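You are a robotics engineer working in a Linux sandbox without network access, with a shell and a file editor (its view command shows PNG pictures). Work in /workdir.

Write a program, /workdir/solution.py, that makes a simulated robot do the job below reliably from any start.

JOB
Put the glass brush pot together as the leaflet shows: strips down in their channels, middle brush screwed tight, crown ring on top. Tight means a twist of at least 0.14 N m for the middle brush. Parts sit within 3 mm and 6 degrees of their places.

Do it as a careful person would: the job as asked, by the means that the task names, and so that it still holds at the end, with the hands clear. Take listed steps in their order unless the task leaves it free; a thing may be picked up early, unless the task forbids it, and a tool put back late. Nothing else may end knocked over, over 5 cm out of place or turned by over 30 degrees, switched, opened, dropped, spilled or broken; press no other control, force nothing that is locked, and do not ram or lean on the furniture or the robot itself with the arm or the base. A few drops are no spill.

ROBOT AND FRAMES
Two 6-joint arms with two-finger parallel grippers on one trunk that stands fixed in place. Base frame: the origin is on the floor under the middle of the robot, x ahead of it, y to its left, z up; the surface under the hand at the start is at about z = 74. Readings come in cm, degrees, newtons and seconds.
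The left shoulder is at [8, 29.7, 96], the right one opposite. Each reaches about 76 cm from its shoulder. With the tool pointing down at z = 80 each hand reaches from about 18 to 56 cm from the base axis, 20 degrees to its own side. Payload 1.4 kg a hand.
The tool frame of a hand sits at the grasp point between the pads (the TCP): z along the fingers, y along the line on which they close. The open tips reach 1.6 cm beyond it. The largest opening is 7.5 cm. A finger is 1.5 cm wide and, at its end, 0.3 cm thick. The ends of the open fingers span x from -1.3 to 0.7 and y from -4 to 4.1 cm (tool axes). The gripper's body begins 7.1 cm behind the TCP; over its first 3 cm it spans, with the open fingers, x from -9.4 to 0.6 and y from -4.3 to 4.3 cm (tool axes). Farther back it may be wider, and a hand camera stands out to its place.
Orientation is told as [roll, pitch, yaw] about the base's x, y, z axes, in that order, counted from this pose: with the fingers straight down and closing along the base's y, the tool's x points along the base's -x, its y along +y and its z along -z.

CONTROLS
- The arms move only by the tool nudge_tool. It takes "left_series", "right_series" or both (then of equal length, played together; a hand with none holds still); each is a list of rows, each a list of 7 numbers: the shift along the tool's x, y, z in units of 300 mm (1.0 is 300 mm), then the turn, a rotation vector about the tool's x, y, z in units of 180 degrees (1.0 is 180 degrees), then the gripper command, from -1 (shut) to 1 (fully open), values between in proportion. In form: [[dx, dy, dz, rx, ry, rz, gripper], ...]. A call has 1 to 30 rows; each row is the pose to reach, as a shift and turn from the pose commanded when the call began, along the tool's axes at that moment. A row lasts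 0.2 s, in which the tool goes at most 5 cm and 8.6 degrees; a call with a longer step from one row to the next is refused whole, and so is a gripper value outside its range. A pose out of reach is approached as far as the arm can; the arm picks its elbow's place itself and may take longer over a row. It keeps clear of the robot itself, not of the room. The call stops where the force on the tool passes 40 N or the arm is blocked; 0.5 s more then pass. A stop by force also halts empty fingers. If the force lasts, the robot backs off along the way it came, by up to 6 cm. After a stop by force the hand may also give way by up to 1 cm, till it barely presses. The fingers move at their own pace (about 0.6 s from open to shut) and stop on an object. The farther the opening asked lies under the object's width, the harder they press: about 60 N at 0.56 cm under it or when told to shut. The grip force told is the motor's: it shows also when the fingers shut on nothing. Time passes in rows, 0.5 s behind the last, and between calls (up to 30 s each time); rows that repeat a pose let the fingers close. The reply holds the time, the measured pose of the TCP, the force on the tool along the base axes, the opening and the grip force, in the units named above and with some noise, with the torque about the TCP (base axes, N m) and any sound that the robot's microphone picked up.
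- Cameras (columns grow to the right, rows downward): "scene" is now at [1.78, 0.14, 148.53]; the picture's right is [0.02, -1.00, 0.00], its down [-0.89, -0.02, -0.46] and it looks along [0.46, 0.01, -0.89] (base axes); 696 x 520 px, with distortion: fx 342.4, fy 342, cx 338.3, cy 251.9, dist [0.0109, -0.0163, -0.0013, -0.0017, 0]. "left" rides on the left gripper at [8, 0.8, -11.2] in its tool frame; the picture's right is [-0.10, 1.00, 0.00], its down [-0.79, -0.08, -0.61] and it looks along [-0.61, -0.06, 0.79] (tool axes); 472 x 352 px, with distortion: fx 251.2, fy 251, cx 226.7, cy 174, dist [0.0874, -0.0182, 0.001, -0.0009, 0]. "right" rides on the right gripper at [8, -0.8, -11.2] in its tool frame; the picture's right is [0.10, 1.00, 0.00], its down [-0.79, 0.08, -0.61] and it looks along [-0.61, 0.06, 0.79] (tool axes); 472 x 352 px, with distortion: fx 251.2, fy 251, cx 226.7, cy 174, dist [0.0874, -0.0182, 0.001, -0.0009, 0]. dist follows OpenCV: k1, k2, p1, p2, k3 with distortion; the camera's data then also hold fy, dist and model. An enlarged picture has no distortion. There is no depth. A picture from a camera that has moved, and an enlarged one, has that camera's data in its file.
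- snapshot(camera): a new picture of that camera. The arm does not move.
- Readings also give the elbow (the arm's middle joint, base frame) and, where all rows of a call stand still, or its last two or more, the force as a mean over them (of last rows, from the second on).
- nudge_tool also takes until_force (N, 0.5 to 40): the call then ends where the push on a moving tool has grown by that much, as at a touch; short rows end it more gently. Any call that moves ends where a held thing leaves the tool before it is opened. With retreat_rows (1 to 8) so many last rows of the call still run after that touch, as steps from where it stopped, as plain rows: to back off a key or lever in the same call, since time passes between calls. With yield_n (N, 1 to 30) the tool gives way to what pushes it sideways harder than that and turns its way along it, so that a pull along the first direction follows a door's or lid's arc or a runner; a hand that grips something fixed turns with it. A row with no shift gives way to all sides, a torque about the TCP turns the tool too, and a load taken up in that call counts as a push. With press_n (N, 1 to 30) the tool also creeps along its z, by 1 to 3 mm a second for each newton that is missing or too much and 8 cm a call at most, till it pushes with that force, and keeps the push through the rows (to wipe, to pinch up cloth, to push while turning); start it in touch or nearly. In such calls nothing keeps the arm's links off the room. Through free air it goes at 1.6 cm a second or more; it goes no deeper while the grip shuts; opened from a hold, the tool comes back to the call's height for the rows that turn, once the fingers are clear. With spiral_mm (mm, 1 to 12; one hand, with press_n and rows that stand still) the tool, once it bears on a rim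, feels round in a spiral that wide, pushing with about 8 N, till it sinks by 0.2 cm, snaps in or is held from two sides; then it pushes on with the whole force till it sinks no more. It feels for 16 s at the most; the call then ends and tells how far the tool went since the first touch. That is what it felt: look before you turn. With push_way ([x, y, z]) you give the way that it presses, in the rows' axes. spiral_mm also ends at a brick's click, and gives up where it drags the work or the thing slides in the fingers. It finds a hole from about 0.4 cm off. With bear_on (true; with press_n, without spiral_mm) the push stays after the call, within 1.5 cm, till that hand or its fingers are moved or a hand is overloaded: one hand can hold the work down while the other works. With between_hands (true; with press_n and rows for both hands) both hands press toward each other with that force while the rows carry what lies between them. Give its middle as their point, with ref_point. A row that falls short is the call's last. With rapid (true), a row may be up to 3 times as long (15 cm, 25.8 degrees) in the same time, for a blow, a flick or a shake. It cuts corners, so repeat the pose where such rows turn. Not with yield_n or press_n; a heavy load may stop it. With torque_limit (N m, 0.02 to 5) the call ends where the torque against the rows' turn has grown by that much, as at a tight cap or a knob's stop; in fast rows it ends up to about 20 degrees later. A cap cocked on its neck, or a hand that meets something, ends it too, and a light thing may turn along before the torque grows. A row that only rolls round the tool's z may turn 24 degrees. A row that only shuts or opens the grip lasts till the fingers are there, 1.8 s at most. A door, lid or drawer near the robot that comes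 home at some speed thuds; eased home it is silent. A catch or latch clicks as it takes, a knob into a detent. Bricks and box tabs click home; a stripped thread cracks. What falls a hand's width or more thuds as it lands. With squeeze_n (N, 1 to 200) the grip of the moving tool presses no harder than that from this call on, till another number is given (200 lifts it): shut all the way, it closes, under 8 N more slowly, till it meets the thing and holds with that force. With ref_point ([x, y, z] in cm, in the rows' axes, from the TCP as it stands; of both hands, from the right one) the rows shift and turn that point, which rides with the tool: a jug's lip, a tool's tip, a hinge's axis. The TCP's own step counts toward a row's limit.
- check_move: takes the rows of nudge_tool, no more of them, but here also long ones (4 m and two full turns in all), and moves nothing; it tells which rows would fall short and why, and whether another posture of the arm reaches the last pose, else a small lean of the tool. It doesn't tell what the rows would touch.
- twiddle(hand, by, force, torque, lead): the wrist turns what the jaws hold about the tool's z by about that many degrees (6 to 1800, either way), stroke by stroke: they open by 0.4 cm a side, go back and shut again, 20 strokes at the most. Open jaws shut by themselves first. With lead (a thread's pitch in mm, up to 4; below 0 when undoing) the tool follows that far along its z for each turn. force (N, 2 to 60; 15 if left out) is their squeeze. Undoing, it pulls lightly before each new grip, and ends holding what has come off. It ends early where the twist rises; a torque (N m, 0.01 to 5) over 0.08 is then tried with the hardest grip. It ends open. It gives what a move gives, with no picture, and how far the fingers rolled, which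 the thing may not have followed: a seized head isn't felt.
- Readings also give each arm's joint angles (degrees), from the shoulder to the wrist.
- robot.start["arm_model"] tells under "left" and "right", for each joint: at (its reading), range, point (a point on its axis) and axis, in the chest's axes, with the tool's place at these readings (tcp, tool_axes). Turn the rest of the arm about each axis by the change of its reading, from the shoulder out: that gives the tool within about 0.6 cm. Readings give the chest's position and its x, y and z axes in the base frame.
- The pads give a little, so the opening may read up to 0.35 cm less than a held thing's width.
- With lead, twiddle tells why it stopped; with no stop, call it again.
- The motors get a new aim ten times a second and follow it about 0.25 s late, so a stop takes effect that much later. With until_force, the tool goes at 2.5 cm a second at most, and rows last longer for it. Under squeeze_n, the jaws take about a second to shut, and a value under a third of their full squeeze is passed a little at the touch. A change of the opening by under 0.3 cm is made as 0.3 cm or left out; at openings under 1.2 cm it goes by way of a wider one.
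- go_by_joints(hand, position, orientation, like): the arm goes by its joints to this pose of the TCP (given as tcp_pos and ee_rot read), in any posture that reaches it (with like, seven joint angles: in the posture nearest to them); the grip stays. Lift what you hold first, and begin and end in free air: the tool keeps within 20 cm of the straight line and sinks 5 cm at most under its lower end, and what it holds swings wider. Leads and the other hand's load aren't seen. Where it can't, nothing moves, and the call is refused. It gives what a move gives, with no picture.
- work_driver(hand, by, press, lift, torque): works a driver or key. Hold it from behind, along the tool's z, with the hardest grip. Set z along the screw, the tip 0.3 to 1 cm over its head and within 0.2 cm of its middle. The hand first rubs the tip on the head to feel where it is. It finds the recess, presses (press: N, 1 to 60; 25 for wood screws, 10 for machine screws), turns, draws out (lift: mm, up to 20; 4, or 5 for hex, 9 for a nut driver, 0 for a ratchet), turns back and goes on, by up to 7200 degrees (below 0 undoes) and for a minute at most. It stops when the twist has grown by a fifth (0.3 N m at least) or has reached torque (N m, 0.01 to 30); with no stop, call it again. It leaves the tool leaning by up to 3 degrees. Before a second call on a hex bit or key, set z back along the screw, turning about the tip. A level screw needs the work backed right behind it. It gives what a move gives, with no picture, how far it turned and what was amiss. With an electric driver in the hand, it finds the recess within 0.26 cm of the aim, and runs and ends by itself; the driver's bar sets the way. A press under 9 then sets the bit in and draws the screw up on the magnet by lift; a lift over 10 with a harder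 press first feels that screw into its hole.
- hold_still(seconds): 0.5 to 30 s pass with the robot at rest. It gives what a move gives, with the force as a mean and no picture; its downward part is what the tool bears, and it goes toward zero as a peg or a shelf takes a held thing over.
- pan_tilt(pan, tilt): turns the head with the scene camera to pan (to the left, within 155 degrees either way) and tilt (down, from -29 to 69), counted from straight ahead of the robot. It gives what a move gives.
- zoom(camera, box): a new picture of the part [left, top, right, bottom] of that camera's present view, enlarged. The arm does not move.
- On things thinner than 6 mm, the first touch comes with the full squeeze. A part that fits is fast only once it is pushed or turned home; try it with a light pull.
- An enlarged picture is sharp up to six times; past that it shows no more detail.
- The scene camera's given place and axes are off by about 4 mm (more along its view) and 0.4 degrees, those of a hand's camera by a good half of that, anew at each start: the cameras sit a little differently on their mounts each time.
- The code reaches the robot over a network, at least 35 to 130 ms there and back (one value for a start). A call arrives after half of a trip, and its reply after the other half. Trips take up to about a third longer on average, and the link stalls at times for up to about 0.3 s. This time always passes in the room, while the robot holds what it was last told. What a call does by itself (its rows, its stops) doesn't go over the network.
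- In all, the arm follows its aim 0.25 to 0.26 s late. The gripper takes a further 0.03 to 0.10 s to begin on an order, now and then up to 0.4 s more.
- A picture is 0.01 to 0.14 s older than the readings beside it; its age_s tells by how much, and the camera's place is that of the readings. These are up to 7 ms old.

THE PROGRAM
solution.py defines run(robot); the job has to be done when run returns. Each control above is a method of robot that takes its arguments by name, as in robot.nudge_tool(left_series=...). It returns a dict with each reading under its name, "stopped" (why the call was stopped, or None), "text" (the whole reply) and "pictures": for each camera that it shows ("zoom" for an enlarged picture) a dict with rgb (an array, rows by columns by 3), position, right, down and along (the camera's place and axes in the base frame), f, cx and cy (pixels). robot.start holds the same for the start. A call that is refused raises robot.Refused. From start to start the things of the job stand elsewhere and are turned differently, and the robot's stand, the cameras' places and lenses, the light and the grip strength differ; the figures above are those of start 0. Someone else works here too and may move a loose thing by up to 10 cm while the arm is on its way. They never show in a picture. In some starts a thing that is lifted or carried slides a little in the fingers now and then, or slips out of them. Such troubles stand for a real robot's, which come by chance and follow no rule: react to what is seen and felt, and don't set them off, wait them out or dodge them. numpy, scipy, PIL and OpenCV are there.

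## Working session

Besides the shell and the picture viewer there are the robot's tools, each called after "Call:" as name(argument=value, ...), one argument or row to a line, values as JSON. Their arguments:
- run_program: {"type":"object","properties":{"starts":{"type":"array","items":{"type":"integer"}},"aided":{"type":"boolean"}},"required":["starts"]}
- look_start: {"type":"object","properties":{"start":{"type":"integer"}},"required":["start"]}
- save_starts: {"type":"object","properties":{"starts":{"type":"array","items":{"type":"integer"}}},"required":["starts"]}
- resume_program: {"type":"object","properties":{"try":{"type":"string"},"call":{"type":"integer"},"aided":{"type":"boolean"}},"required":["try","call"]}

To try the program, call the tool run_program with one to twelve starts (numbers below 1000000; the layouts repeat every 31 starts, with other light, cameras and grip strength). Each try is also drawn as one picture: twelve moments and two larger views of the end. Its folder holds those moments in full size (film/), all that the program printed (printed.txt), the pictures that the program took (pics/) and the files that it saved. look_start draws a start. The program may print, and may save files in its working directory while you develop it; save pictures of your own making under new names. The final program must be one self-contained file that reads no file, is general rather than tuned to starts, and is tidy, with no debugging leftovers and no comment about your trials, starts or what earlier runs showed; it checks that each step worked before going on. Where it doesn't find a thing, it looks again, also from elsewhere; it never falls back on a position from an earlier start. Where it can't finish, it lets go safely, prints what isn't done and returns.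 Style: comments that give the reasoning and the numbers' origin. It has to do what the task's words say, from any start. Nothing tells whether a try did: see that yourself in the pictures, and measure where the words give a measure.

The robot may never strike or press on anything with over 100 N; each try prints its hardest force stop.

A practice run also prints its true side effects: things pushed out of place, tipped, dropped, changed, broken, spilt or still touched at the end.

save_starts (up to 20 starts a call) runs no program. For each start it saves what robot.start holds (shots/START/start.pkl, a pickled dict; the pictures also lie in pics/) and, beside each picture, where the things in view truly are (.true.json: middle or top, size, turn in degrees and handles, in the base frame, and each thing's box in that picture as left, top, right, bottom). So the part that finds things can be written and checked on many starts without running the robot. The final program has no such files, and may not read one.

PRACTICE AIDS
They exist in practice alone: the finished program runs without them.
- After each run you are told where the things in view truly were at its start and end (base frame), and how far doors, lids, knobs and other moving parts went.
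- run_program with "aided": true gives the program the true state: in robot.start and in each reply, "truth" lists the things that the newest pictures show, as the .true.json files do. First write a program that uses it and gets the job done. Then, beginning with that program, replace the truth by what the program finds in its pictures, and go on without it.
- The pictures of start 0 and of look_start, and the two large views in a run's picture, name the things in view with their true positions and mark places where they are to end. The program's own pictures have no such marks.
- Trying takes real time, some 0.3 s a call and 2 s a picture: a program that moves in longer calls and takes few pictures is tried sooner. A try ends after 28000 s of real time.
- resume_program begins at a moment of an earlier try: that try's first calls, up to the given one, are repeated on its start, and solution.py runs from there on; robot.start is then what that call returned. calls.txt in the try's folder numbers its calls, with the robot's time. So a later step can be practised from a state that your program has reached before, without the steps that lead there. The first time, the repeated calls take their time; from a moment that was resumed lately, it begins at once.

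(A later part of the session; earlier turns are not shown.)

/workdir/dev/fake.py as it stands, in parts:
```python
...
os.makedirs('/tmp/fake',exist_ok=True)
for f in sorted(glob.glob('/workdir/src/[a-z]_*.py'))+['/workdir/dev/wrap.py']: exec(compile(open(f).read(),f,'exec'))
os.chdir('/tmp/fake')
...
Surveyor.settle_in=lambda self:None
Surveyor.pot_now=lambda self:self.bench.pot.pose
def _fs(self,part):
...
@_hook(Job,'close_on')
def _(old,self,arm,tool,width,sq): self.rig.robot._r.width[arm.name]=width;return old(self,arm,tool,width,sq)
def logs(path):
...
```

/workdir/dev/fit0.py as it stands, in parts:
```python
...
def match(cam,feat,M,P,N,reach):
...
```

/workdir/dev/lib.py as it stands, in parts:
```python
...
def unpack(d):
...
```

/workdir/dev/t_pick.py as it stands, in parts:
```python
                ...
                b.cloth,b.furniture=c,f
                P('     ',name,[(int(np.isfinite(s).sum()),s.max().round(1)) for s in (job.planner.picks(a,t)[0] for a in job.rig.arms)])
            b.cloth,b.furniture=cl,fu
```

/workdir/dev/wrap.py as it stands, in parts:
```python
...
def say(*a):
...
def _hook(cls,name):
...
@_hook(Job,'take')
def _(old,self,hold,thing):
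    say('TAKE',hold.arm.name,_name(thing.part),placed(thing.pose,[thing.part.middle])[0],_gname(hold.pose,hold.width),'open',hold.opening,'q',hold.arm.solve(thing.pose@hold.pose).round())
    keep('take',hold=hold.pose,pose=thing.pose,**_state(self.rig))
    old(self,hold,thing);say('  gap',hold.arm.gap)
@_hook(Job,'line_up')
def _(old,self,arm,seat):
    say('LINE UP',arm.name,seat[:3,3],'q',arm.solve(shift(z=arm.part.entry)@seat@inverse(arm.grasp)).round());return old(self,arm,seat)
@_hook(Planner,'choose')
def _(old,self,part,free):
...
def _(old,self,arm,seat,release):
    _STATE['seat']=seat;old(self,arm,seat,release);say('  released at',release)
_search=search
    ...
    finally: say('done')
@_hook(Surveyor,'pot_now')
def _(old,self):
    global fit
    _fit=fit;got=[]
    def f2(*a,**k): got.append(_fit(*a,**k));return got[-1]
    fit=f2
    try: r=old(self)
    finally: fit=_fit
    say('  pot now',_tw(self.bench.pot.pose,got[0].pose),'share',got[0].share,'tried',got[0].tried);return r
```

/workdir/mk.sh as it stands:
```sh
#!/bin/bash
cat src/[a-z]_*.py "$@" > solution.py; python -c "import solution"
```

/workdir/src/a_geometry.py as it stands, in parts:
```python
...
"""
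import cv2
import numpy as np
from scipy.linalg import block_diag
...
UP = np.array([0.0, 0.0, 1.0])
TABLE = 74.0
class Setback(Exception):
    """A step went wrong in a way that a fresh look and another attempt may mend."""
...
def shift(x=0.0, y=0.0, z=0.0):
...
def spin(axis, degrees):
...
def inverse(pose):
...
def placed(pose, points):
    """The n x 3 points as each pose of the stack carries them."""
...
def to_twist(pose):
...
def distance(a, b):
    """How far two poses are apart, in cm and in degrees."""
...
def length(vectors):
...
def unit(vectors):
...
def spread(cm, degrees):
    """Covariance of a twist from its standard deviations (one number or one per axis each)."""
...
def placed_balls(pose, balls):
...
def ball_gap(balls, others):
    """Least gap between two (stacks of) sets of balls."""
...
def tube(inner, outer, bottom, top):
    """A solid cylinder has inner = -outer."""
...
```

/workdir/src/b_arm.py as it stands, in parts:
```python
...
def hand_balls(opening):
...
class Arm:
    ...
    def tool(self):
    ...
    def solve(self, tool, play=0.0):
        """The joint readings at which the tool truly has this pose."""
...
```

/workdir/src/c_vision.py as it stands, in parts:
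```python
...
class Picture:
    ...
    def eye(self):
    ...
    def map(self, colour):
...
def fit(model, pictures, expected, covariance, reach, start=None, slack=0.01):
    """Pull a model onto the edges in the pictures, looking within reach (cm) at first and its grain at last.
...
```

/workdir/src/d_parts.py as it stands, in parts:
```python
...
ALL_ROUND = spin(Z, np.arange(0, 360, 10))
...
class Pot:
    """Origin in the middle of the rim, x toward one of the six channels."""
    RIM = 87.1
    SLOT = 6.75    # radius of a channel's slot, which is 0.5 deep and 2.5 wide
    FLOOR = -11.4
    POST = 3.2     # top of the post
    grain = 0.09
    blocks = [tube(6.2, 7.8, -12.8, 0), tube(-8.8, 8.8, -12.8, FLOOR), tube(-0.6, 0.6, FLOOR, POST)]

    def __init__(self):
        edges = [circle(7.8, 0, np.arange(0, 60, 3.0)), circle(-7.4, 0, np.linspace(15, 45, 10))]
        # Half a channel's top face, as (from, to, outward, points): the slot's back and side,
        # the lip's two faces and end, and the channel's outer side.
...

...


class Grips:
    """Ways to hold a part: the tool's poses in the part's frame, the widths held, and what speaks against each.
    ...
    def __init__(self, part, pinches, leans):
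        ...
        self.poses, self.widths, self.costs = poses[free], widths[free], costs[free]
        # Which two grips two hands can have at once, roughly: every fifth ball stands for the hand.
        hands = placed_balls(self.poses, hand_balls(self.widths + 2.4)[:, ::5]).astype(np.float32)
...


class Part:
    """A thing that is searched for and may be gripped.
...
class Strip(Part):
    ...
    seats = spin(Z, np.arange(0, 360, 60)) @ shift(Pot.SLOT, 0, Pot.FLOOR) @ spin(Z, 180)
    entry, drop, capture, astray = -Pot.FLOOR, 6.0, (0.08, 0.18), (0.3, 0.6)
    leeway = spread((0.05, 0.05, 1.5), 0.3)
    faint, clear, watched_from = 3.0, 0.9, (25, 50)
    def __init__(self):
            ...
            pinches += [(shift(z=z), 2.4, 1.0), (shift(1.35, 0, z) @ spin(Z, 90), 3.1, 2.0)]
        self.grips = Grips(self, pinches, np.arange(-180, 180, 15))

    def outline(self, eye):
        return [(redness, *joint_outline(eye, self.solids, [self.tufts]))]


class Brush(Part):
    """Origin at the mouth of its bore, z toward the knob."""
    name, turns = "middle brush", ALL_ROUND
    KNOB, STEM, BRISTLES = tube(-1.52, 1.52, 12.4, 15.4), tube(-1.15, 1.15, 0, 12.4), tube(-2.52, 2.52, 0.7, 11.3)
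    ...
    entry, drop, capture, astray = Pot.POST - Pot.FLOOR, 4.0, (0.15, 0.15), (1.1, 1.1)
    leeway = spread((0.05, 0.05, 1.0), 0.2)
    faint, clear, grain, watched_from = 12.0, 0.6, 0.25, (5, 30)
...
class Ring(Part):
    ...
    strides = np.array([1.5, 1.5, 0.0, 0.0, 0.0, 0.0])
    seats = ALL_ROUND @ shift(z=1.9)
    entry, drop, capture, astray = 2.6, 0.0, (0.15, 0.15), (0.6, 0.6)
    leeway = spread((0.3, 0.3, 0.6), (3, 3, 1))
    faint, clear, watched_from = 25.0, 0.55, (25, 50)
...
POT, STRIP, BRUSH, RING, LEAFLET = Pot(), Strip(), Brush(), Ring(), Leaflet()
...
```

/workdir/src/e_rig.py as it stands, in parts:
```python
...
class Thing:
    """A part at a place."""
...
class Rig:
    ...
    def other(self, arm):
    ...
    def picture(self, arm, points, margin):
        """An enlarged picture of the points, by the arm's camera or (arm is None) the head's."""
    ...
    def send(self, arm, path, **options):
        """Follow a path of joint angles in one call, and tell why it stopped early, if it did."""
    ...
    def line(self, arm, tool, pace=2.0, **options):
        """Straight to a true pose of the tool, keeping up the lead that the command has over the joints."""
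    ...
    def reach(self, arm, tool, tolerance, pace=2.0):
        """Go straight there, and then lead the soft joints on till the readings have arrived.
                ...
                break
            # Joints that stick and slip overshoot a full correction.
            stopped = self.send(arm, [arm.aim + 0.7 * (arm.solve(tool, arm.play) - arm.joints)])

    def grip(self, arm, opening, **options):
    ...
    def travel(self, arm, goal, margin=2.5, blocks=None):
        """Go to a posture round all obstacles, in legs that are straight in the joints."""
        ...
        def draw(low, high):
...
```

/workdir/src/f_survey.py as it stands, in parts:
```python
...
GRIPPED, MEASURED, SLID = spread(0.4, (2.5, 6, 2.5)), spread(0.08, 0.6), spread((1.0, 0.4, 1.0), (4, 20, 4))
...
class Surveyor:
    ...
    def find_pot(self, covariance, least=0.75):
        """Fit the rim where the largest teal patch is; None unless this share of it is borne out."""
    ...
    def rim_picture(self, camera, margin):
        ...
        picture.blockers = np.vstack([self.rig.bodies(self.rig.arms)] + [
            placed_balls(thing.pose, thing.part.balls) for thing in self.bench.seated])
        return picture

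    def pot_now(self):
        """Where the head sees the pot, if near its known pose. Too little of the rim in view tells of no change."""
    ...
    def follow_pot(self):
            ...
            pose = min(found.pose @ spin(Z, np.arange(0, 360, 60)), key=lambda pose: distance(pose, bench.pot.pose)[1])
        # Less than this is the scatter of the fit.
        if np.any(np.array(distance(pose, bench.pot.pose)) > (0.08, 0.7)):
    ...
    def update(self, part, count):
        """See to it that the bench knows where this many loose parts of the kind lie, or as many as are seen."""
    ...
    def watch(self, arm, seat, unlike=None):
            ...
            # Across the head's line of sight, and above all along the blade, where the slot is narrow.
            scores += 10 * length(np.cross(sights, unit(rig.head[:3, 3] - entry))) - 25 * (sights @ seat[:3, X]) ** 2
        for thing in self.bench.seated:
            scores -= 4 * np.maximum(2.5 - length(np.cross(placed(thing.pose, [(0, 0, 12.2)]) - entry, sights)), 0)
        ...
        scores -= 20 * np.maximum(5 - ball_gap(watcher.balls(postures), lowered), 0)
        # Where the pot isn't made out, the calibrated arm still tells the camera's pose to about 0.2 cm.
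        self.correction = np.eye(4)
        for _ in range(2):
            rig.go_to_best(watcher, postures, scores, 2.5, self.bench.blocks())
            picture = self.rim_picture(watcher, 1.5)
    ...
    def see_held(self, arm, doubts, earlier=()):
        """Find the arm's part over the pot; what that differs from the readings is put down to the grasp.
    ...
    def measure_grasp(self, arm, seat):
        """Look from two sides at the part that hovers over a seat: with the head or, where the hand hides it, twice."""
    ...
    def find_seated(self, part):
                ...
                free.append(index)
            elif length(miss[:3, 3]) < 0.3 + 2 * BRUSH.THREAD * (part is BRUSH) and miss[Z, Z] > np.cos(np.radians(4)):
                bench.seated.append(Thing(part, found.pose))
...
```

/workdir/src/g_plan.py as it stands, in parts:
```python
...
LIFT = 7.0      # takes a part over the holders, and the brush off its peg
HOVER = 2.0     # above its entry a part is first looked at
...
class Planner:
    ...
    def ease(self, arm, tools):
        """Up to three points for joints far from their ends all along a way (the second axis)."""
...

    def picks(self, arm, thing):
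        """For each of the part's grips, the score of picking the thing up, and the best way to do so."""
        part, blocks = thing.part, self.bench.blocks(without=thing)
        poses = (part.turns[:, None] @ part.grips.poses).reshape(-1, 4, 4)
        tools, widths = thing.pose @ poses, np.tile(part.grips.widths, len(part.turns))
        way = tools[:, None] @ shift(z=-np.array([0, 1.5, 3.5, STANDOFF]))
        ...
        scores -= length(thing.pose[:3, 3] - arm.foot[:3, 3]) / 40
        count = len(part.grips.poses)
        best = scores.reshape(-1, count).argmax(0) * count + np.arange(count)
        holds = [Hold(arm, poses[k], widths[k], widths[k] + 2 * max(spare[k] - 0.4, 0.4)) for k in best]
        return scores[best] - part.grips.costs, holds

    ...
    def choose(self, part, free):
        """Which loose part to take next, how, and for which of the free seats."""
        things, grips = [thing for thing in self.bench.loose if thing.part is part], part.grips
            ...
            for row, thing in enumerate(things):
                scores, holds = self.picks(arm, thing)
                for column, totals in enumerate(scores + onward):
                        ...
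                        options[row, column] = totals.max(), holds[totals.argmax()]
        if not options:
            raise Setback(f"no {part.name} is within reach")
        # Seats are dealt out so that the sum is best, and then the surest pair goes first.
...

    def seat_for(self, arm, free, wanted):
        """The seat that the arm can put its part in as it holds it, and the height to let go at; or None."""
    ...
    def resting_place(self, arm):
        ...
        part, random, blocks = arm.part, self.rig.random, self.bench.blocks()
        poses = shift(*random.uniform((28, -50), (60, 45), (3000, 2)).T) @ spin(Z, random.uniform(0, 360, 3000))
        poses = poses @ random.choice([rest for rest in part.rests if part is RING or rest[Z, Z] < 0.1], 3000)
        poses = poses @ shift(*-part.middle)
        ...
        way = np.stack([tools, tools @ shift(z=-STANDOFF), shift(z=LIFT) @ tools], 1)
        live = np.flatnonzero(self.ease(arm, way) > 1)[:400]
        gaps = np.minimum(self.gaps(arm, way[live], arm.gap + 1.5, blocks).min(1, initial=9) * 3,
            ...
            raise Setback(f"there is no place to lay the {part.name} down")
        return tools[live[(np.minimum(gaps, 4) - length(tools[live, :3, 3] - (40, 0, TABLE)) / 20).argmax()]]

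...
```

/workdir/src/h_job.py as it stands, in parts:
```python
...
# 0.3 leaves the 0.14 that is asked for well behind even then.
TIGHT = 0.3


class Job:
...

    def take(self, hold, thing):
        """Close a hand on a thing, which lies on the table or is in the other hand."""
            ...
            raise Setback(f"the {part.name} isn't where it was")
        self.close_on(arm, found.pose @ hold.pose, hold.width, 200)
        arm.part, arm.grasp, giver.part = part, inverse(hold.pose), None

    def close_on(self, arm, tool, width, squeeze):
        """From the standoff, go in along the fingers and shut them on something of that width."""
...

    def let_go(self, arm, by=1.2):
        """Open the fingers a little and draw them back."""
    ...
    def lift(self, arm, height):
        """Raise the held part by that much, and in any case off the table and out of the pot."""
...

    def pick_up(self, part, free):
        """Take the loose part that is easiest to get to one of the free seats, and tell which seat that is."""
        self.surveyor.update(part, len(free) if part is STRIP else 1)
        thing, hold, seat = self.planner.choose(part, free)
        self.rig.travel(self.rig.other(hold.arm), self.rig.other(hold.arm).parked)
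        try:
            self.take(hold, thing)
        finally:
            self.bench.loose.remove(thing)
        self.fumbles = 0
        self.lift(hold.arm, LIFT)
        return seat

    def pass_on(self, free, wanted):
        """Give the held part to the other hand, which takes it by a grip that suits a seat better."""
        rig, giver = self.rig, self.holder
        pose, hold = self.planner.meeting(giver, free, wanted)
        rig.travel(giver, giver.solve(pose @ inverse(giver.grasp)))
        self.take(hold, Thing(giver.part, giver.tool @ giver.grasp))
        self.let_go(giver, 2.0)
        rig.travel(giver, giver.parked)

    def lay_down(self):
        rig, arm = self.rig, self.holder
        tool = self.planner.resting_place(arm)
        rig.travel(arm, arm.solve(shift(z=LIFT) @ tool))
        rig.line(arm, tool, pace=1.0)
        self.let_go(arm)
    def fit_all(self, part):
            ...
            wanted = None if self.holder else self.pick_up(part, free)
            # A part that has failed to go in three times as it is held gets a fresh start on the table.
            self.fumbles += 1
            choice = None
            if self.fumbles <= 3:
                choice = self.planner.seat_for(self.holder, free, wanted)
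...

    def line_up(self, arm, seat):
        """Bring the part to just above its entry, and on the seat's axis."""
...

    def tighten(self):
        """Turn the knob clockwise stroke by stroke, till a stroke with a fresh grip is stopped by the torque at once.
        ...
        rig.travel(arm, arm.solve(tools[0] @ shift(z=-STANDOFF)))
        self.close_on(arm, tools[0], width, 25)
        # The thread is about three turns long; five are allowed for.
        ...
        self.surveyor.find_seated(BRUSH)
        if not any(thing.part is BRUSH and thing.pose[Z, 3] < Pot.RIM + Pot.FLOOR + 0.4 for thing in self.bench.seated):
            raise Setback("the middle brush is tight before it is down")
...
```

View /workdir/view/a.png

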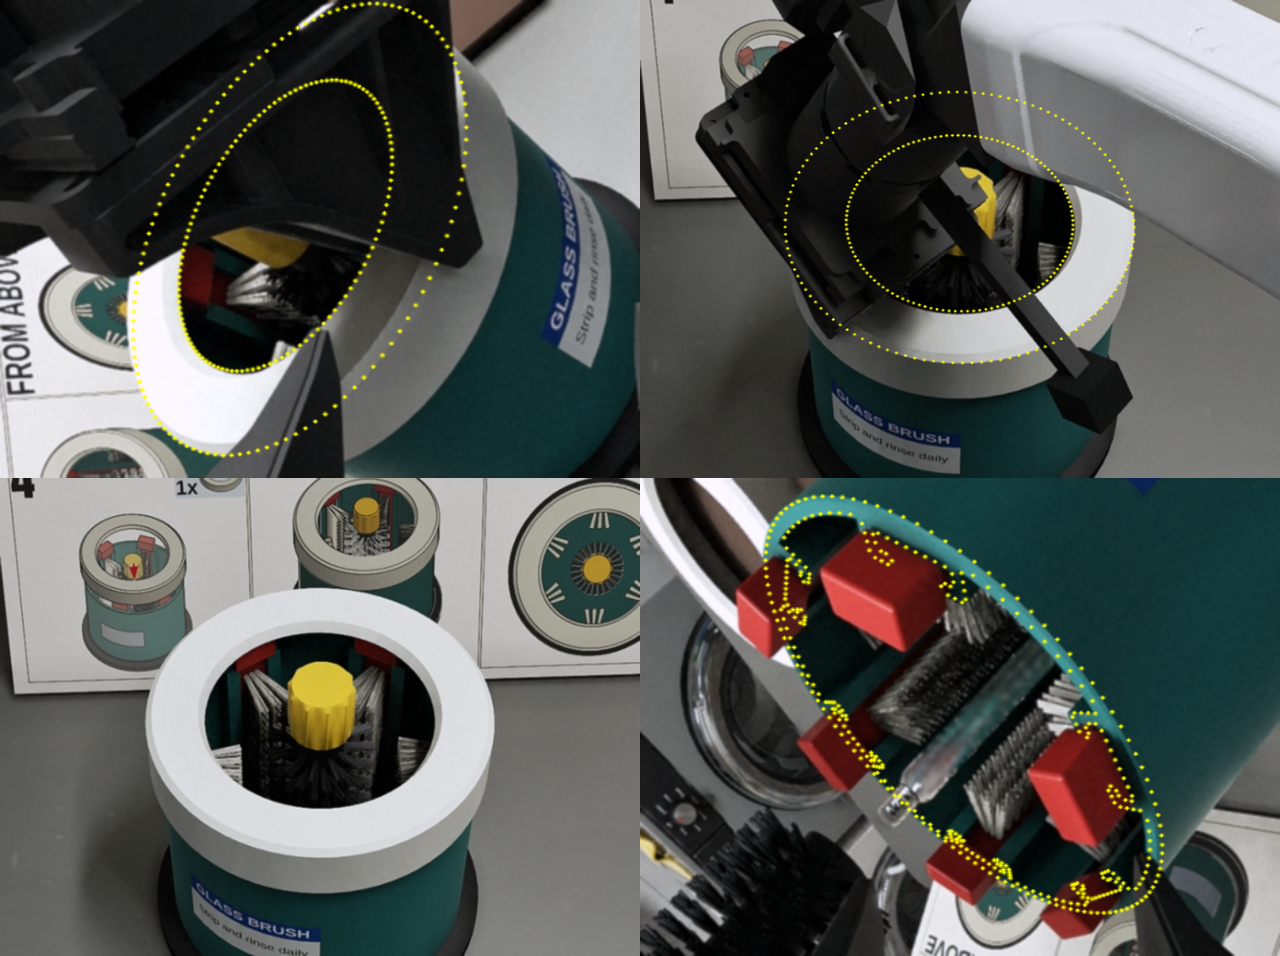

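```bash
cd /workdir && grep -c "POT NOT" runs/016*/trace.txt; grep -B8 "slipped" runs/016_start0/trace.txt | cut -c1-170;  grep -B8 "should hold" runs/016_start6/trace.txt | cut -c1-170; cat > /tmp/p2.py <<'EOF'
from dev.ed import *
sub('d','RIM = 87.1','RIM = 87.0')
sub('d','FLOOR = -11.4','FLOOR = -11.2')
sub('d','POST = 3.2 ','POST = 3.3 ')
sub('d','tube(6.2, 7.8, -12.8, 0), tube(-8.8, 8.8, -12.8, FLOOR)','tube(6.2, 7.8, -13, 0), tube(-8.8, 8.8, -13, FLOOR)')
sub('d','seats = ALL_ROUND @ shift(z=1.9)','seats = ALL_ROUND @ shift(z=2.25)  # on the strips\' heads')
sub('d','(0.08, 0.18), (0.3, 0.6)','(0.08, 0.18), (0.42, 1.3)')
cut('d','''        # Which two grips two hands can have at once''','''class Part:''','''
    @cached_property
    def partners(self):
        """Which two grips two hands can have at once, roughly: every fifth ball stands for the hand."""
        hands = placed_balls(self.poses, hand_balls(self.widths + 2.4)[:, ::5]).astype(np.float32)
        return np.array([ball_gap(hand, hands) > 2.2 for hand in hands])


def rolled_pinches(blocks, z, rolls, cost):
    """Pinches across the blocks at that z, with the hand rolled against their faces.

    One pad then meets an edge, and the other finger's tip a face. The deeper and narrower, the surer.
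    """
    section = np.vstack([np.stack(np.meshgrid(*np.linspace(block.low, block.high, 21).T[:2], [z]), -1).reshape(-1, 3)
                         for block in blocks])
    for roll in rolls:
        x, y, _ = placed(spin(Z, -roll), section).T
        edge = max(x[y.argmin()], x[y.argmax()])
        for depth in (0.3, 0.9):
            met = y[x > edge - depth - 0.7]
            yield spin(Z, roll) @ shift(edge - depth, (met.min() + met.max()) / 2, z), np.ptp(met), cost + np.ptp(met) - 2 * depth


''')
sub('a','import cv2\n','from functools import cached_property\n\nimport cv2\n')
sub('d','''        self.grips = Grips(self, pinches, np.arange(-180, 180, 15))
''','''        self.grips = Grips(self, pinches, np.arange(-180, 180, 15))
        # Far out, a hand has to slant outward, and so can't close squarely on a strip that lies across its way.
        rolls = [roll for roll in range(0, 360, 15) if roll % 90]
        pinches = [*rolled_pinches([self.HEAD], 12.25, rolls, 0.0),
                   *rolled_pinches([self.BLADE], 0.6, [roll for roll in rolls if 45 <= roll % 180 <= 135], 1.0)]
        for z in (8.5, 3.5):
            pinches += rolled_pinches([self.BLADE, self.BRISTLES], z, rolls, 0.0)
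        self.rough_grips = Grips(self, pinches, (60, 75, 90, 105, 120))
''')
sub('e','''            # Joints that stick and slip overshoot a full correction.
            stopped = self.send(arm, [arm.aim + 0.7 * (arm.solve(tool, arm.play) - arm.joints)])
''','''            stopped = self.steer(arm, tool)

    def steer(self, arm, tool):
        """Move the command on by most of what the readings lack: joints that stick and slip overshoot all of it."""
        return self.send(arm, [arm.aim + 0.7 * (arm.solve(tool, arm.play) - arm.joints)])
''')
sub('f','''            placed_balls(thing.pose, thing.part.balls) for thing in self.bench.seated])
        return picture''','''            placed_balls(thing.pose, thing.part.balls) for thing in self.bench.seated + self.bench.loose])
        return picture''')
cut('f','''    def pot_now(self):''','''        # Less than this is the scatter''','''    def pot_now(self, share):
        """Where the head sees the pot, if this share of its rim is near its known pose. A hidden rim tells of no change."""
        pot = self.bench.pot.pose
        found = fit(POT, [self.rim_picture(None, 2.0)], pot, spread((0.3, 0.3, 0.01), (0.02, 0.02, 3)), 0.5)
        return pot if found.tried < 150 else found.pose if found.share > share else None

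    def follow_pot(self):
        """The pot is loose too: note where it stands now, with all that it holds."""
        bench, pose = self.bench, self.pot_now(0.55)
        if pose is None:
            found = self.find_pot(spread((1, 1, 0.01), (0.02, 0.02, 8)), 0.45)
            if not found:
                return
            pose = min(found.pose @ spin(Z, np.arange(0, 360, 60)), key=lambda pose: distance(pose, bench.pot.pose)[1])
''')
sub('f','''        # Where the pot isn't made out, the calibrated arm still tells the camera's pose to about 0.2 cm.
        self.correction = np.eye(4)
        for _ in range(2):''','''        # Where the pot isn't made out, the calibrated arm still tells the camera's pose to about 0.2 cm.
        # That is enough for all but the strips.
        self.correction = np.eye(4)
        for _ in range(2 if part is STRIP else 1):''')
sub('f','''length(miss[:3, 3]) < 0.3 + 2 * BRUSH.THREAD * (part is BRUSH) and''','''length(miss[:2, 3]) < 0.3 and abs(miss[Z, 3]) < part.proud and''')
sub('d','''    leeway = spread((0.05, 0.05, 1.5), 0.3)''','''    leeway, proud = spread((0.05, 0.05, 1.5), 0.3), 0.25''')
sub('d','''    leeway = spread((0.05, 0.05, 1.0), 0.2)''','''    leeway, proud = spread((0.05, 0.05, 1.0), 0.2), 2 * THREAD''')
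sub('d','''    leeway = spread((0.3, 0.3, 0.6), (3, 3, 1))''','''    leeway, proud = spread((0.3, 0.3, 0.6), (3, 3, 1)), 0.5''')
sub('g','''    def picks(self, arm, thing):
        """For each of the part's grips, the score of picking the thing up, and the best way to do so."""''','''    def picks(self, arm, thing, grips):
        """For each of the grips, the score of picking the thing up, and the best way to do so."""''')
sub('g','(part.turns[:, None] @ part.grips.poses)','(part.turns[:, None] @ grips.poses)')
sub('g','np.tile(part.grips.widths, len(part.turns))','np.tile(grips.widths, len(part.turns))')
sub('g','count = len(part.grips.poses)','count = len(grips.poses)')
sub('g','return scores[best] - part.grips.costs, holds','return scores[best] - grips.costs, holds')
sub('g','self.picks(arm, thing)','self.picks(arm, thing, grips)')
sub('g','''        """Which loose part to take next, how, and for which of the free seats."""''','''        """Which loose part to take next, how, and for which of the free seats; None if none can be gripped."""''')
sub('g','''        if not options:
            raise Setback(f"no {part.name} is within reach")''','''        if not options:
            return None''')
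sub('g','''    def seat_for(''','''    def choose_roughly(self):
        """A loose strip and a grip that is good enough to carry it nearer; or None."""
        best, choice = -np.inf, None
        for thing in [thing for thing in self.bench.loose if thing.part is STRIP]:
            for arm in self.rig.arms:
                scores, holds = self.picks(arm, thing, STRIP.rough_grips)
                if scores.max() > best:
                    best, choice = scores.max(), (thing, holds[scores.argmax()])
        return choice

    def seat_for(''')
sub('g','''        return tools[live[(np.minimum(gaps, 4) - length(tools[live, :3, 3] - (40, 0, TABLE)) / 20).argmax()]]''','''        # 36 cm from its foot, an arm can close its hand from all sides.
        away = length((placed(poses[live], [part.middle])[:, 0] - arm.foot[:3, 3])[:, :2])
        return tools[live[np.where(gaps < 0, -np.inf, np.minimum(gaps, 4) - abs(away - 36) / 4).argmax()]]''')
sub('g','np.flatnonzero(self.ease(arm, way) > 1)[:400]','np.flatnonzero(self.ease(arm, way) > 1)[:1000]')
sub('g','''        poses = shift(*random.uniform((28, -50), (60, 45), (3000, 2)).T) @ spin(Z, random.uniform(0, 360, 3000))''','''        poses = shift(*random.uniform((28, -50), (52, 50), (9000, 2)).T) @ spin(Z, random.uniform(0, 360, 9000))''')
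sub('g','or rest[Z, Z] < 0.1], 3000)','or rest[Z, Z] < 0.1], 9000)')
sub('h','def take(self, hold, thing):','def take(self, hold, thing, rough=False):')
sub('h','''        self.close_on(arm, found.pose @ hold.pose, hold.width, 200)
''','''        # A rough grip turns the strip as it closes; a hard one would flip it away.
        self.close_on(arm, found.pose @ hold.pose, (0.7 if rough else hold.width, hold.width), 20 if rough else 200)
''')
cut('h','''    def close_on(''','''    def let_go(''','''    def close_on(self, arm, tool, widths, squeeze):
        """From the standoff, go in along the fingers and shut them on something between two widths."""
        rig, arm.engaged = self.rig, True
        rig.reach(arm, tool @ shift(z=-2.5), (0.25, 0.2, 0.5))
        rig.reach(arm, tool, 0.15, pace=1.0)
        rig.grip(arm, 0, squeeze_n=squeeze)
        # The pads give by up to 0.35.
        if not widths[0] - 0.5 < arm.gap < widths[1] + 0.35:
            raise Setback(f"the fingers closed to {arm.gap:.1f} cm on something {widths[1]:.1f} cm wide")

''')
sub('h','self.close_on(arm, tools[0], width, 25)','self.close_on(arm, tools[0], (width, width), 25)')
cut('h','''    def pick_up(''','''    def pass_on(''','''    def pick_up(self, part, free):
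        """Take the loose part that is easiest to get to one of the free seats, and tell which seat that is."""
        for _ in range(part.count + 2):
            self.surveyor.update(part, len(free) if part is STRIP else 1)
            choice = self.planner.choose(part, free)
            if choice:
                self.fetch(*choice[:2])
                return choice[2]
            choice = part is STRIP and self.planner.choose_roughly()
            if not choice:
                break
            self.fetch(*choice, rough=True)
            self.lay_down()
        # Perhaps they were seen wrongly: next time they are searched for anew.
        self.bench.loose = [thing for thing in self.bench.loose if thing.part is not part]
        raise Setback(f"no {part.name} is within reach")

    def fetch(self, thing, hold, rough=False):
        self.rig.travel(self.rig.other(hold.arm), self.rig.other(hold.arm).parked)
        try:
            self.take(hold, thing, rough)
        finally:
            self.bench.loose.remove(thing)
        self.fumbles = FUMBLES if rough else 0
        self.lift(hold.arm, LIFT)

''')
sub('h','''            # A part that has failed to go in three times as it is held gets a fresh start on the table.
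''','')
sub('h','if self.fumbles <= 3:','if self.fumbles <= FUMBLES:')
sub('h','''TIGHT = 0.3
''','''TIGHT = 0.3
FUMBLES = 3  # a part that has failed to go in so often as it is held gets a fresh start on the table
''')
cut('h','''    def line_up(''','''    def tighten(''','''    def line_up(self, arm, entry):
        """Bring the part to 0.6 cm above its entry, and on the seat's axis as two cameras see it."""
        goal, tolerance = shift(z=0.6) @ entry, np.r_[arm.part.capture, 0.25]
        for _ in range(5):
            self.rig.reach(arm, goal @ inverse(arm.grasp), 0.7 * tolerance, pace=0.7)
            miss = to_twist(inverse(goal) @ self.surveyor.see_held(arm, (MEASURED, GRIPPED, SLID))[0].pose)
            if (abs(miss) < np.r_[1.3 * tolerance, np.radians((1.5, 1.5, 2.5))]).all():
                return
        raise Setback(f"the {arm.part.name} doesn't come to rest over its place")

    def enter(self, arm, entry):
        """Lower the lined-up part about 2 cm past its entry, and tell whether it has gone in."""
        rig, part, grasp = self.rig, arm.part, arm.grasp

        def offset():
            return (inverse(entry) @ arm.tool @ grasp)[:3, 3]

        # A joint that sticks takes the part aside, so it is steered in short steps till it is caught.
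        # Should it stand on the rim instead, these steps press the soft arm on with 6 N at most.
        for _ in range(8):
            *aside, height = offset()
            if height < -0.25:
                break
            down = 0.4 if height > 0.55 or (np.abs(aside) < 1.3 * np.array(part.capture)).all() else 0.0
            rig.steer(arm, shift(z=height - down) @ entry @ inverse(grasp))
        else:
            return False
        # A strip may bind where its taper ends; a second push then takes it through.
        for _ in range(2):
            if offset()[Z] > -1.3 and rig.line(arm, shift(z=-2.2) @ entry @ inverse(grasp), 0.6):
                return False
        seen = (inverse(entry) @ self.surveyor.see_held(arm, (GRIPPED, SLID))[0].pose)[:3, 3]
        if seen[Z] > -1.1 or (abs(seen[:2]) > part.astray).any():
            return False
        # The grasp was measured better while all of the part was in view.
        arm.grasp = grasp
        return True

    def put_in(self, arm, seat, release):
        """Enter the part, lower it to the release height and let it slide home."""
        rig, part = self.rig, arm.part
        self.attempt, entry = seat @ inverse(arm.grasp), shift(z=part.entry) @ seat
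        rig.travel(arm, arm.solve(shift(z=HOVER) @ entry @ inverse(arm.grasp)))
        # Hand and part hide more of the rim than their models say; a pot that is elsewhere gives next to no match.
        pot = self.surveyor.pot_now(0.2)
        if pot is None or distance(pot, self.bench.pot.pose)[0] > 0.3:
            raise Setback("the pot has been moved")
        for _ in range(2):
            self.surveyor.measure_grasp(arm, seat)
            self.line_up(arm, entry)
            if self.enter(arm, entry):
                break
            self.lift(arm, 0)
        else:
            raise Setback(f"the {part.name} missed its place")
        if rig.line(arm, shift(z=release + BRUSH.THREAD * (part is BRUSH)) @ seat @ inverse(arm.grasp), 1.0):
            raise Setback(f"the {part.name} met something on its way in")
        self.let_go(arm)
        self.bench.seated.append(Thing(part, seat))
        self.attempt = None

''')
sub('h','''Pot.RIM + Pot.FLOOR + 0.4 for''','''Pot.RIM + Pot.FLOOR + 0.25 for''')
sub('dev/wrap.py','''@_hook(Job,'line_up')
def _(old,self,arm,seat):
    say('LINE UP',arm.name,seat[:3,3],'q',arm.solve(shift(z=arm.part.entry)@seat@inverse(arm.grasp)).round());return old(self,arm,seat)''','''@_hook(Job,'enter')
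def _(old,self,arm,entry):
    _STATE['entry']=entry
    try: r=old(self,arm,entry);say('  ENTERED' if r else '  MISSED');return r
    finally: _STATE['entry']=None
@_hook(Rig,'steer')
def _(old,self,arm,tool):
    r=old(self,arm,tool)
    if _STATE.get('entry') is not None: say('    step',(inverse(_STATE['entry'])@arm.tool@arm.grasp)[:3,3])
    return r''')
sub('dev/wrap.py',"""    _STATE['seat']=seat;old""","""    say('LINE UP',arm.name,seat[:3,3],'q',arm.solve(shift(z=arm.part.entry)@seat@inverse(arm.grasp)).round())
    _STATE['seat']=shift(z=arm.part.entry)@seat;old""")
sub('dev/wrap.py',"""def _(old,self,hold,thing):
    say('TAKE',""","""def _(old,self,hold,thing,rough=False):
    say('TAKE','ROUGH roll %.0f'%np.degrees(np.arctan2(hold.pose[1,1],hold.pose[0,1])) if rough else '',""")
sub('dev/wrap.py',"old(self,hold,thing);say('  gap',hold.arm.gap)","""old(self,hold,thing,rough);say('  gap',hold.arm.gap)
    if rough: self.rig.picture(hold.arm,thing.corners,2.0)""")
sub('dev/wrap.py',"""@_hook(Surveyor,'pot_now')
def _(old,self):""","""@_hook(Surveyor,'pot_now')
def _(old,self,sh):""")
sub('dev/wrap.py',"try: r=old(self)\n","try: r=old(self,sh)\n")
sub('dev/fake.py',"Surveyor.pot_now=lambda self:","Surveyor.pot_now=lambda self,sh:")
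sub('dev/fake.py',"width[arm.name]=width;","width[arm.name]=width[1];")
sub('dev/t_pick.py',"job.planner.picks(a,t)[0]","job.planner.picks(a,t,STRIP.rough_grips)[0]")
EOF
./py /tmp/p2.py && cat >> dev/t_pick.py <<'EOF'
    c=job.planner.choose_roughly()
    if c: h=c[1];P('  ->',h.arm.name,'roll',np.degrees(np.arctan2(h.pose[1,1],h.pose[0,1])),'w',h.width,'open',h.opening,placed(h.pose,[(0,0,1.6)])[0],'dir',(c[0].pose@h.pose)[:3,2],'q',h.arm.solve(c[0].pose@h.pose))
EOF
time ./py dev/t_pick.py 016_start0 016_start1 016_start5 016_start6 | sed 's/np.float64//g'
```

```text
runs/016_start0/trace.txt:2
runs/016_start1/trace.txt:0
runs/016_start14/trace.txt:6
runs/016_start5/trace.txt:1
runs/016_start6/trace.txt:0
runs/016_start7/trace.txt:6
[217 t312 r731 c76]   pot now [-0.    0.02 -0.  ] [-0.  -0.  -0.1] share 0.85 tried 292.00
[218 t312 r734 c77] SEATS strip [0, 1] 0.00/0/0.00 0.00/0/0.00 0.85/28/0.18 1.00/31/0.07 0.97/31/0.05 0.93/28/0.08
[219 t312 r737 c78] TAKE right STRIP [24.86 14.27 75.8 ] w2.4 z2.9 lean90 open 3.80 q [ 67.  52. -17. -39.   3.  94.]
[223 t320 r749 c79]   recog STRIP [-0.08 -0.13 -0.15] [0.1 1.  1.8] share 0.98 [131.] like 32.26 sd [0.13 0.01 0.04]
[224 t322 r751 c79]   reach right 1 calls, off [ 0.03 -0.21 -0.14] 0.25 F [-1.2 -3.2  0. ]
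[228 t326 r757 c79]   reach right 4 calls, off [ 0.06 -0.05 -0.01] 0.30 F [ 2.8  9.3 -2. ]
[229 t327 r759 c79]   gap 2.27
[230 t328 r763 c79]    ! nudge_tool stopped in row 6 (right hand): the held thing left the tool; the commanded pose is now the measured one 
[230 t328 r763 c79] PRINT Setback: the strip slipped out of the right hand.
[267 t428 r919 c96]   reach right 1 calls, off [ 0.11 -0.14  0.09] 0.37 F [-0.4  0.4 -0.3]
[269 t428 r924 c97]   recog STRIP [-0.    0.02 -0.08] [-0.1  0.3  0.4] share 0.33 [34. 41.] like 11.92 sd [0.02 0.03 0.03]
[269 t428 r924 c97]   recog STRIP [ 0.01 -0.02 -0.11] [-2.2 -0.3  3.5] share 0.58 [104.  24.] like 11.60 sd [0.01 0.03 0.02]
[269 t428 r924 c97]   held off seat [ 0.03 -0.15 11.83] [-2.  -0.6  3.5] vs truth [-0.1   0.27 -0.06]
[270 t431 r930 c97]   reach right 1 calls, off [-0.09  0.06 -0.01] 0.45 F [-4.4 -3.5 -3. ]
[272 t431 r933 c98]   recog STRIP [0.03 0.01 0.04] [ 0.  -0.3  1. ] share 0.37 [51. 32.] like 11.30 sd [0.02 0.03 0.03]
[272 t431 r933 c98]   recog STRIP [0.05 0.03 0.06] [-0.  -0.3  2.4] share 0.41 [59. 33.] like 11.30 sd [0.02 0.03 0.03]
[272 t431 r934 c98]   recog STRIP [0.05 0.02 0.06] [-0.  -0.3  2.4] share 0.43 [65. 31.] like 11.28 sd [0.02 0.03 0.03]
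[272 t431 r934 c98] PRINT Setback: the strip isn't where the hand should hold it.
016_start0 cloth [(array([65.83, 20.97, 74.  ]), array([93.56, 44.9 , 76.  ]))] leaflet [ 66.3  -11.    74.23] [ 0.02 -1.    0.  ]
  strip [60.99 27.42 75.59] z [ 0.35  0.93 -0.08] x [ 0.91 -0.36 -0.21]
      all [(101, (6.8)), (0, (-inf))]
      nocloth [(101, (6.8)), (0, (-inf))]
      noleaflet [(101, (6.8)), (0, (-inf))]
      notray [(127, (6.8)), (0, (-inf))]
      none [(127, (6.8)), (0, (-inf))]
  -> left roll 149.99999999999997 w 1.3664101615137763 open 3.7664101615137766 [0.41 0.53 0.68] dir [ 0.34  0.06 -0.94] q [ -6.65  50.65  -7.66 -63.22   6.03  71.51]
016_start1 cloth [(array([69.5 ,  6.66, 74.  ]), array([97.37, 28.7 , 76.  ]))] leaflet [ 70.43 -25.15  74.23] [-0.02 -1.    0.  ]
  strip [52.63 14.22 75.61] z [ 0.27  0.96 -0.01] x [ 0.96 -0.27 -0.1 ]
      all [(30, (6.5)), (0, (-inf))]
      nocloth [(30, (6.5)), (0, (-inf))]
      noleaflet [(30, (6.5)), (0, (-inf))]
      notray [(227, (7.5)), (17, (6.6))]
      none [(227, (7.5)), (17, (6.6))]
  strip [58.17 -1.59 75.87] z [0.46 0.88 0.11] x [-0.88  0.47 -0.03]
      all [(10, (4.8)), (0, (-inf))]
      nocloth [(10, (4.8)), (0, (-inf))]
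      noleaflet [(10, (4.8)), (0, (-inf))]
      notray [(44, (5.7)), (1, (0.5))]
      none [(44, (5.7)), (1, (0.5))]
  -> left roll 165.00000000000003 w 1.55016665217117 open 3.9501666521711702 [ 0.24 -0.05 11.97] dir [ 0.08 -0.3  -0.95] q [ -2.22  61.95 -25.91 -37.77 -15.99  73.56]
016_start5 cloth [(array([70.43, 15.62, 74.  ]), array([98.23, 38.69, 76.  ]))] leaflet [ 69.16 -11.44  74.23] [ 0.05 -1.    0.  ]
  strip [62.49 25.12 75.78] z [0.23 0.97 0.  ] x [ 0.96 -0.23  0.13]
      all [(16, (5.0)), (0, (-inf))]
      nocloth [(16, (5.0)), (0, (-inf))]
      noleaflet [(16, (5.0)), (0, (-inf))]
      notray [(142, (7.4)), (0, (-inf))]
      none [(142, (7.4)), (0, (-inf))]
  -> left roll -14.999999999999993 w 0.6658948992263496 open 2.0658948992263495 [ 0.14 -0.15  0.7 ] dir [ 0.37 -0.09 -0.92] q [-15.05  55.33 -13.69 -62.45  -0.15 -89.73]
016_start6 cloth [(array([70.75, 21.5 , 74.  ]), array([98.93, 45.35, 76.  ]))] leaflet [ 73.89 -13.03  74.23] [ 0.04 -1.    0.  ]
  strip [65.07 42.48 75.17] z [ 0.09 -1.    0.01] x [-0.99 -0.09 -0.07]
      all [(18, (4.7)), (0, (-inf))]
      nocloth [(18, (4.7)), (0, (-inf))]
      noleaflet [(18, (4.7)), (0, (-inf))]
      notray [(19, (4.7)), (0, (-inf))]
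      none [(19, (4.7)), (0, (-inf))]
  -> left roll 30.00000000000001 w 1.0064101615137755 open 3.406410161513776 [-0.1  -0.37  0.61] dir [ 0.52  0.3  -0.8 ] q [ 18.46  64.45 -25.66 -71.76   6.03  79.22]
real	0m19.439s
user	0m17.916s
sys	0m1.567s
```

```bash
cd /workdir && cat > dev/v_rec.py <<'EOF'
"""usage: v_rec.py run:n ... -> view/a.png ; shows recognise pictures at call n"""
from dev.lib import *
rows=[]
for a in sys.argv[1:]:
    r,n=a.split(':');e=[e for e in log(r) if e['kind'] in('recognise','locate') and e['n']==int(n)][-1]
    ims=[cv2.resize(draw(unpack(p),[(globals()[e['part']],s)] if s is not None else [],2),(600,448),interpolation=cv2.INTER_AREA) for p,s in zip(e['pictures'],e['seen'] if e['seen'] is not None else [None]*3)]
    rows.append(ims)
w=max(map(len,rows))
cv2.imwrite('view/a.png',np.vstack([np.hstack(r+[r[0]*0]*(w-len(r))) for r in rows])[...,::-1])
EOF
grep "recog\|held" runs/016_start6/trace.txt | sed -n '/^\[26[0-9]/p' | cut -c1-150; ./py dev/v_rec.py 016_start6:272 016_start14:385
```

```text
[266 t424 r915 c96]   recog STRIP [ 0.48 -0.17  0.04] [-0.3 -0.8  4.3] share 0.79 [106.  58.] like 10.63 sd [0.01 0.03 0.03]
[266 t424 r915 c96]   held off seat [ 0.29 -0.16 13.25] [-0.1 -0.1  4.2] vs truth [0.05 0.11 0.05]
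[269 t428 r924 c97]   recog STRIP [-0.    0.02 -0.08] [-0.1  0.3  0.4] share 0.33 [34. 41.] like 11.92 sd [0.02 0.03 0.03]
[269 t428 r924 c97]   recog STRIP [ 0.01 -0.02 -0.11] [-2.2 -0.3  3.5] share 0.58 [104.  24.] like 11.60 sd [0.01 0.03 0.02]
[269 t428 r924 c97]   held off seat [ 0.03 -0.15 11.83] [-2.  -0.6  3.5] vs truth [-0.1   0.27 -0.06]
```

View /workdir/view/a.png

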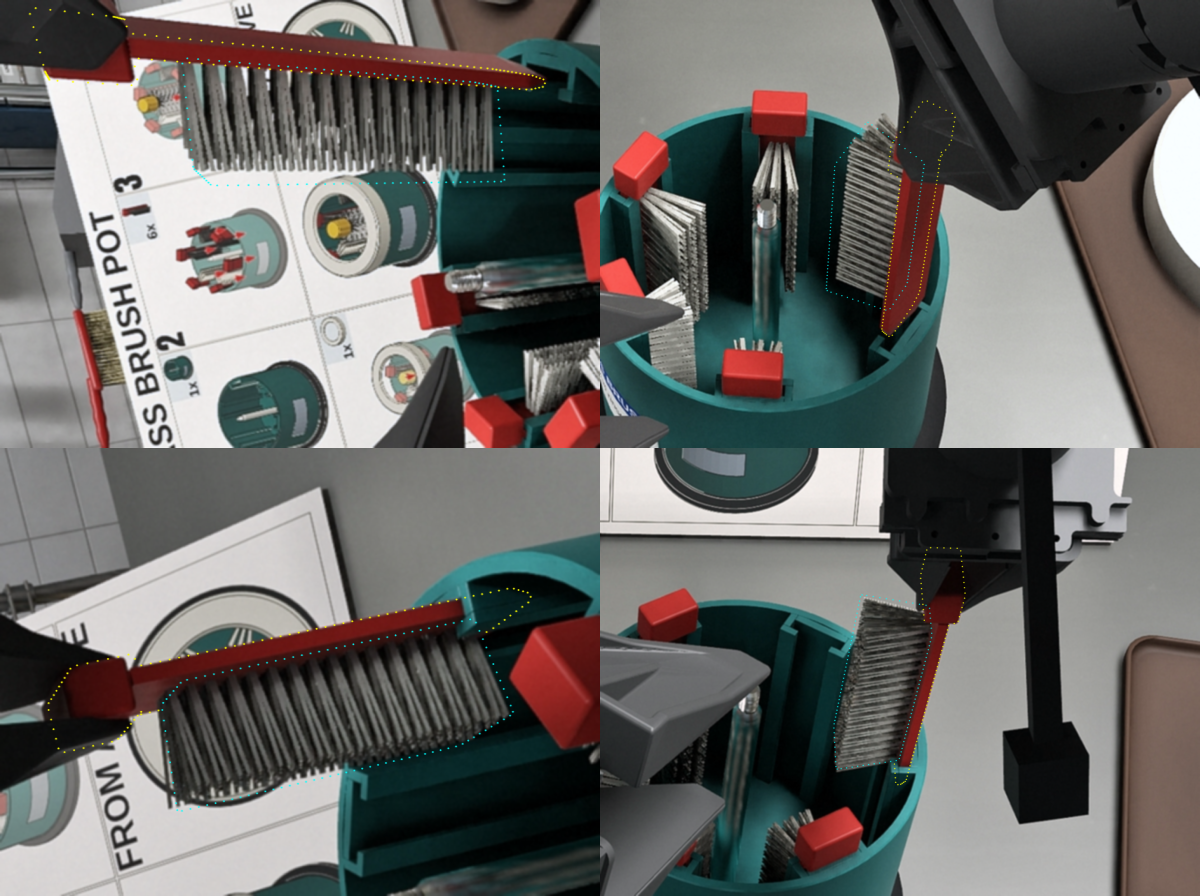

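```bash
cd /workdir && cat > /tmp/p3.py <<'EOF'
from dev.ed import *
sub('f','''            scores += 10 * length(np.cross(sights, unit(rig.head[:3, 3] - entry))) - 25 * (sights @ seat[:3, X]) ** 2
''','''            # Rather from the bristles' side: at a grazing angle the blade's back shines and loses its colour.
            inward = sights @ seat[:3, X]
            scores += 10 * length(np.cross(sights, unit(rig.head[:3, 3] - entry))) - 25 * (inward - 0.15) ** 2
            scores -= 6 * (abs(inward + 0.17) < 0.2)
''')
EOF
./py /tmp/p3.py; ./mk.sh dev/wrap.py && timeout 500 ./py dev/fake.py 012_start2 012_start17
```

```text
[206 t267 c25] LAY DOWN
[213 t282 c27] PRINT Setback: no strip is within reach.
Setback: no strip is within reach.
[213 t282 c27] PRINT Setback: no strip is within reach.
Setback: no strip is within reach.
[213 t282 c27] PRINT Setback: no strip is within reach.
Setback: no strip is within reach.
[213 t282 c27] PRINT Setback: no strip is within reach.
Setback: no strip is within reach.
[213 t282 c27] PRINT Setback: no strip is within reach.
Setback: no strip is within reach.
[213 t282 c27] PRINT Setback: no strip is within reach.
Setback: no strip is within reach.
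[213 t282 c27] PRINT Setback: no strip is within reach.
Setback: no strip is within reach.
[213 t282 c27] PRINT Setback: no strip is within reach.
Setback: no strip is within reach.
[213 t282 c27] PRINT Setback: no strip is within reach.
Setback: no strip is within reach.
[213 t282 c27] PRINT Setback: no strip is within reach.
Setback: no strip is within reach.
[213 t282 c27] PRINT Setback: no strip is within reach.
Setback: no strip is within reach.
[213 t282 c27] PRINT Setback: no strip is within reach.
Setback: no strip is within reach.
[213 t282 c27] PRINT Setback: no strip is within reach.
Setback: no strip is within reach.
[213 t282 c27] PRINT Setback: no strip is within reach.
Setback: no strip is within reach.
[213 t282 c27] PRINT Setback: no strip is within reach.
Setback: no strip is within reach.
[213 t282 c27] PRINT Setback: no strip is within reach.
Setback: no strip is within reach.
[213 t282 c27] PRINT Setback: no strip is within reach.
Setback: no strip is within reach.
[213 t282 c27] PRINT Setback: no strip is within reach.
Setback: no strip is within reach.
[213 t282 c27] PRINT Setback: no strip is within reach.
Setback: no strip is within reach.
[213 t282 c27] PRINT Setback: no strip is within reach.
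Setback: no strip is within reach.
[213 t282 c27] PRINT Setback: no strip is within reach.
Setback: no strip is within reach.
[213 t282 c27] Traceback (most recent call last):
  File "/workdir/dev/fake.py", line 69, in <module>
    try: job.do()
         ~~~~~~^^
  File "/workdir/src/h_job.py", line 29, in do
    self.persist(step, setbacks)
    ~~~~~~~~~~~~^^^^^^^^^^^^^^^^
  File "/workdir/src/h_job.py", line 38, in persist
    return step()
  File "/workdir/src/h_job.py", line 27, in <lambda>
    for step, setbacks in ((lambda: self.fit_all(STRIP), 20), (lambda: self.fit_all(BRUSH), 8),
                                    ~~~~~~~~~~~~^^^^^^^
  File "/workdir/src/h_job.py", line 158, in fit_all
    wanted = None if self.holder else self.pick_up(part, free)
                                      ~~~~~~~~~~~~^^^^^^^^^^^^
  File "/workdir/src/h_job.py", line 123, in pick_up
    raise Setback(f"no {part.name} is within reach")
Setback: no strip is within reach

[213 t282 c27] RESULT 012_start2 5
[519 t411 c66] RESULT 012_start17 8
```

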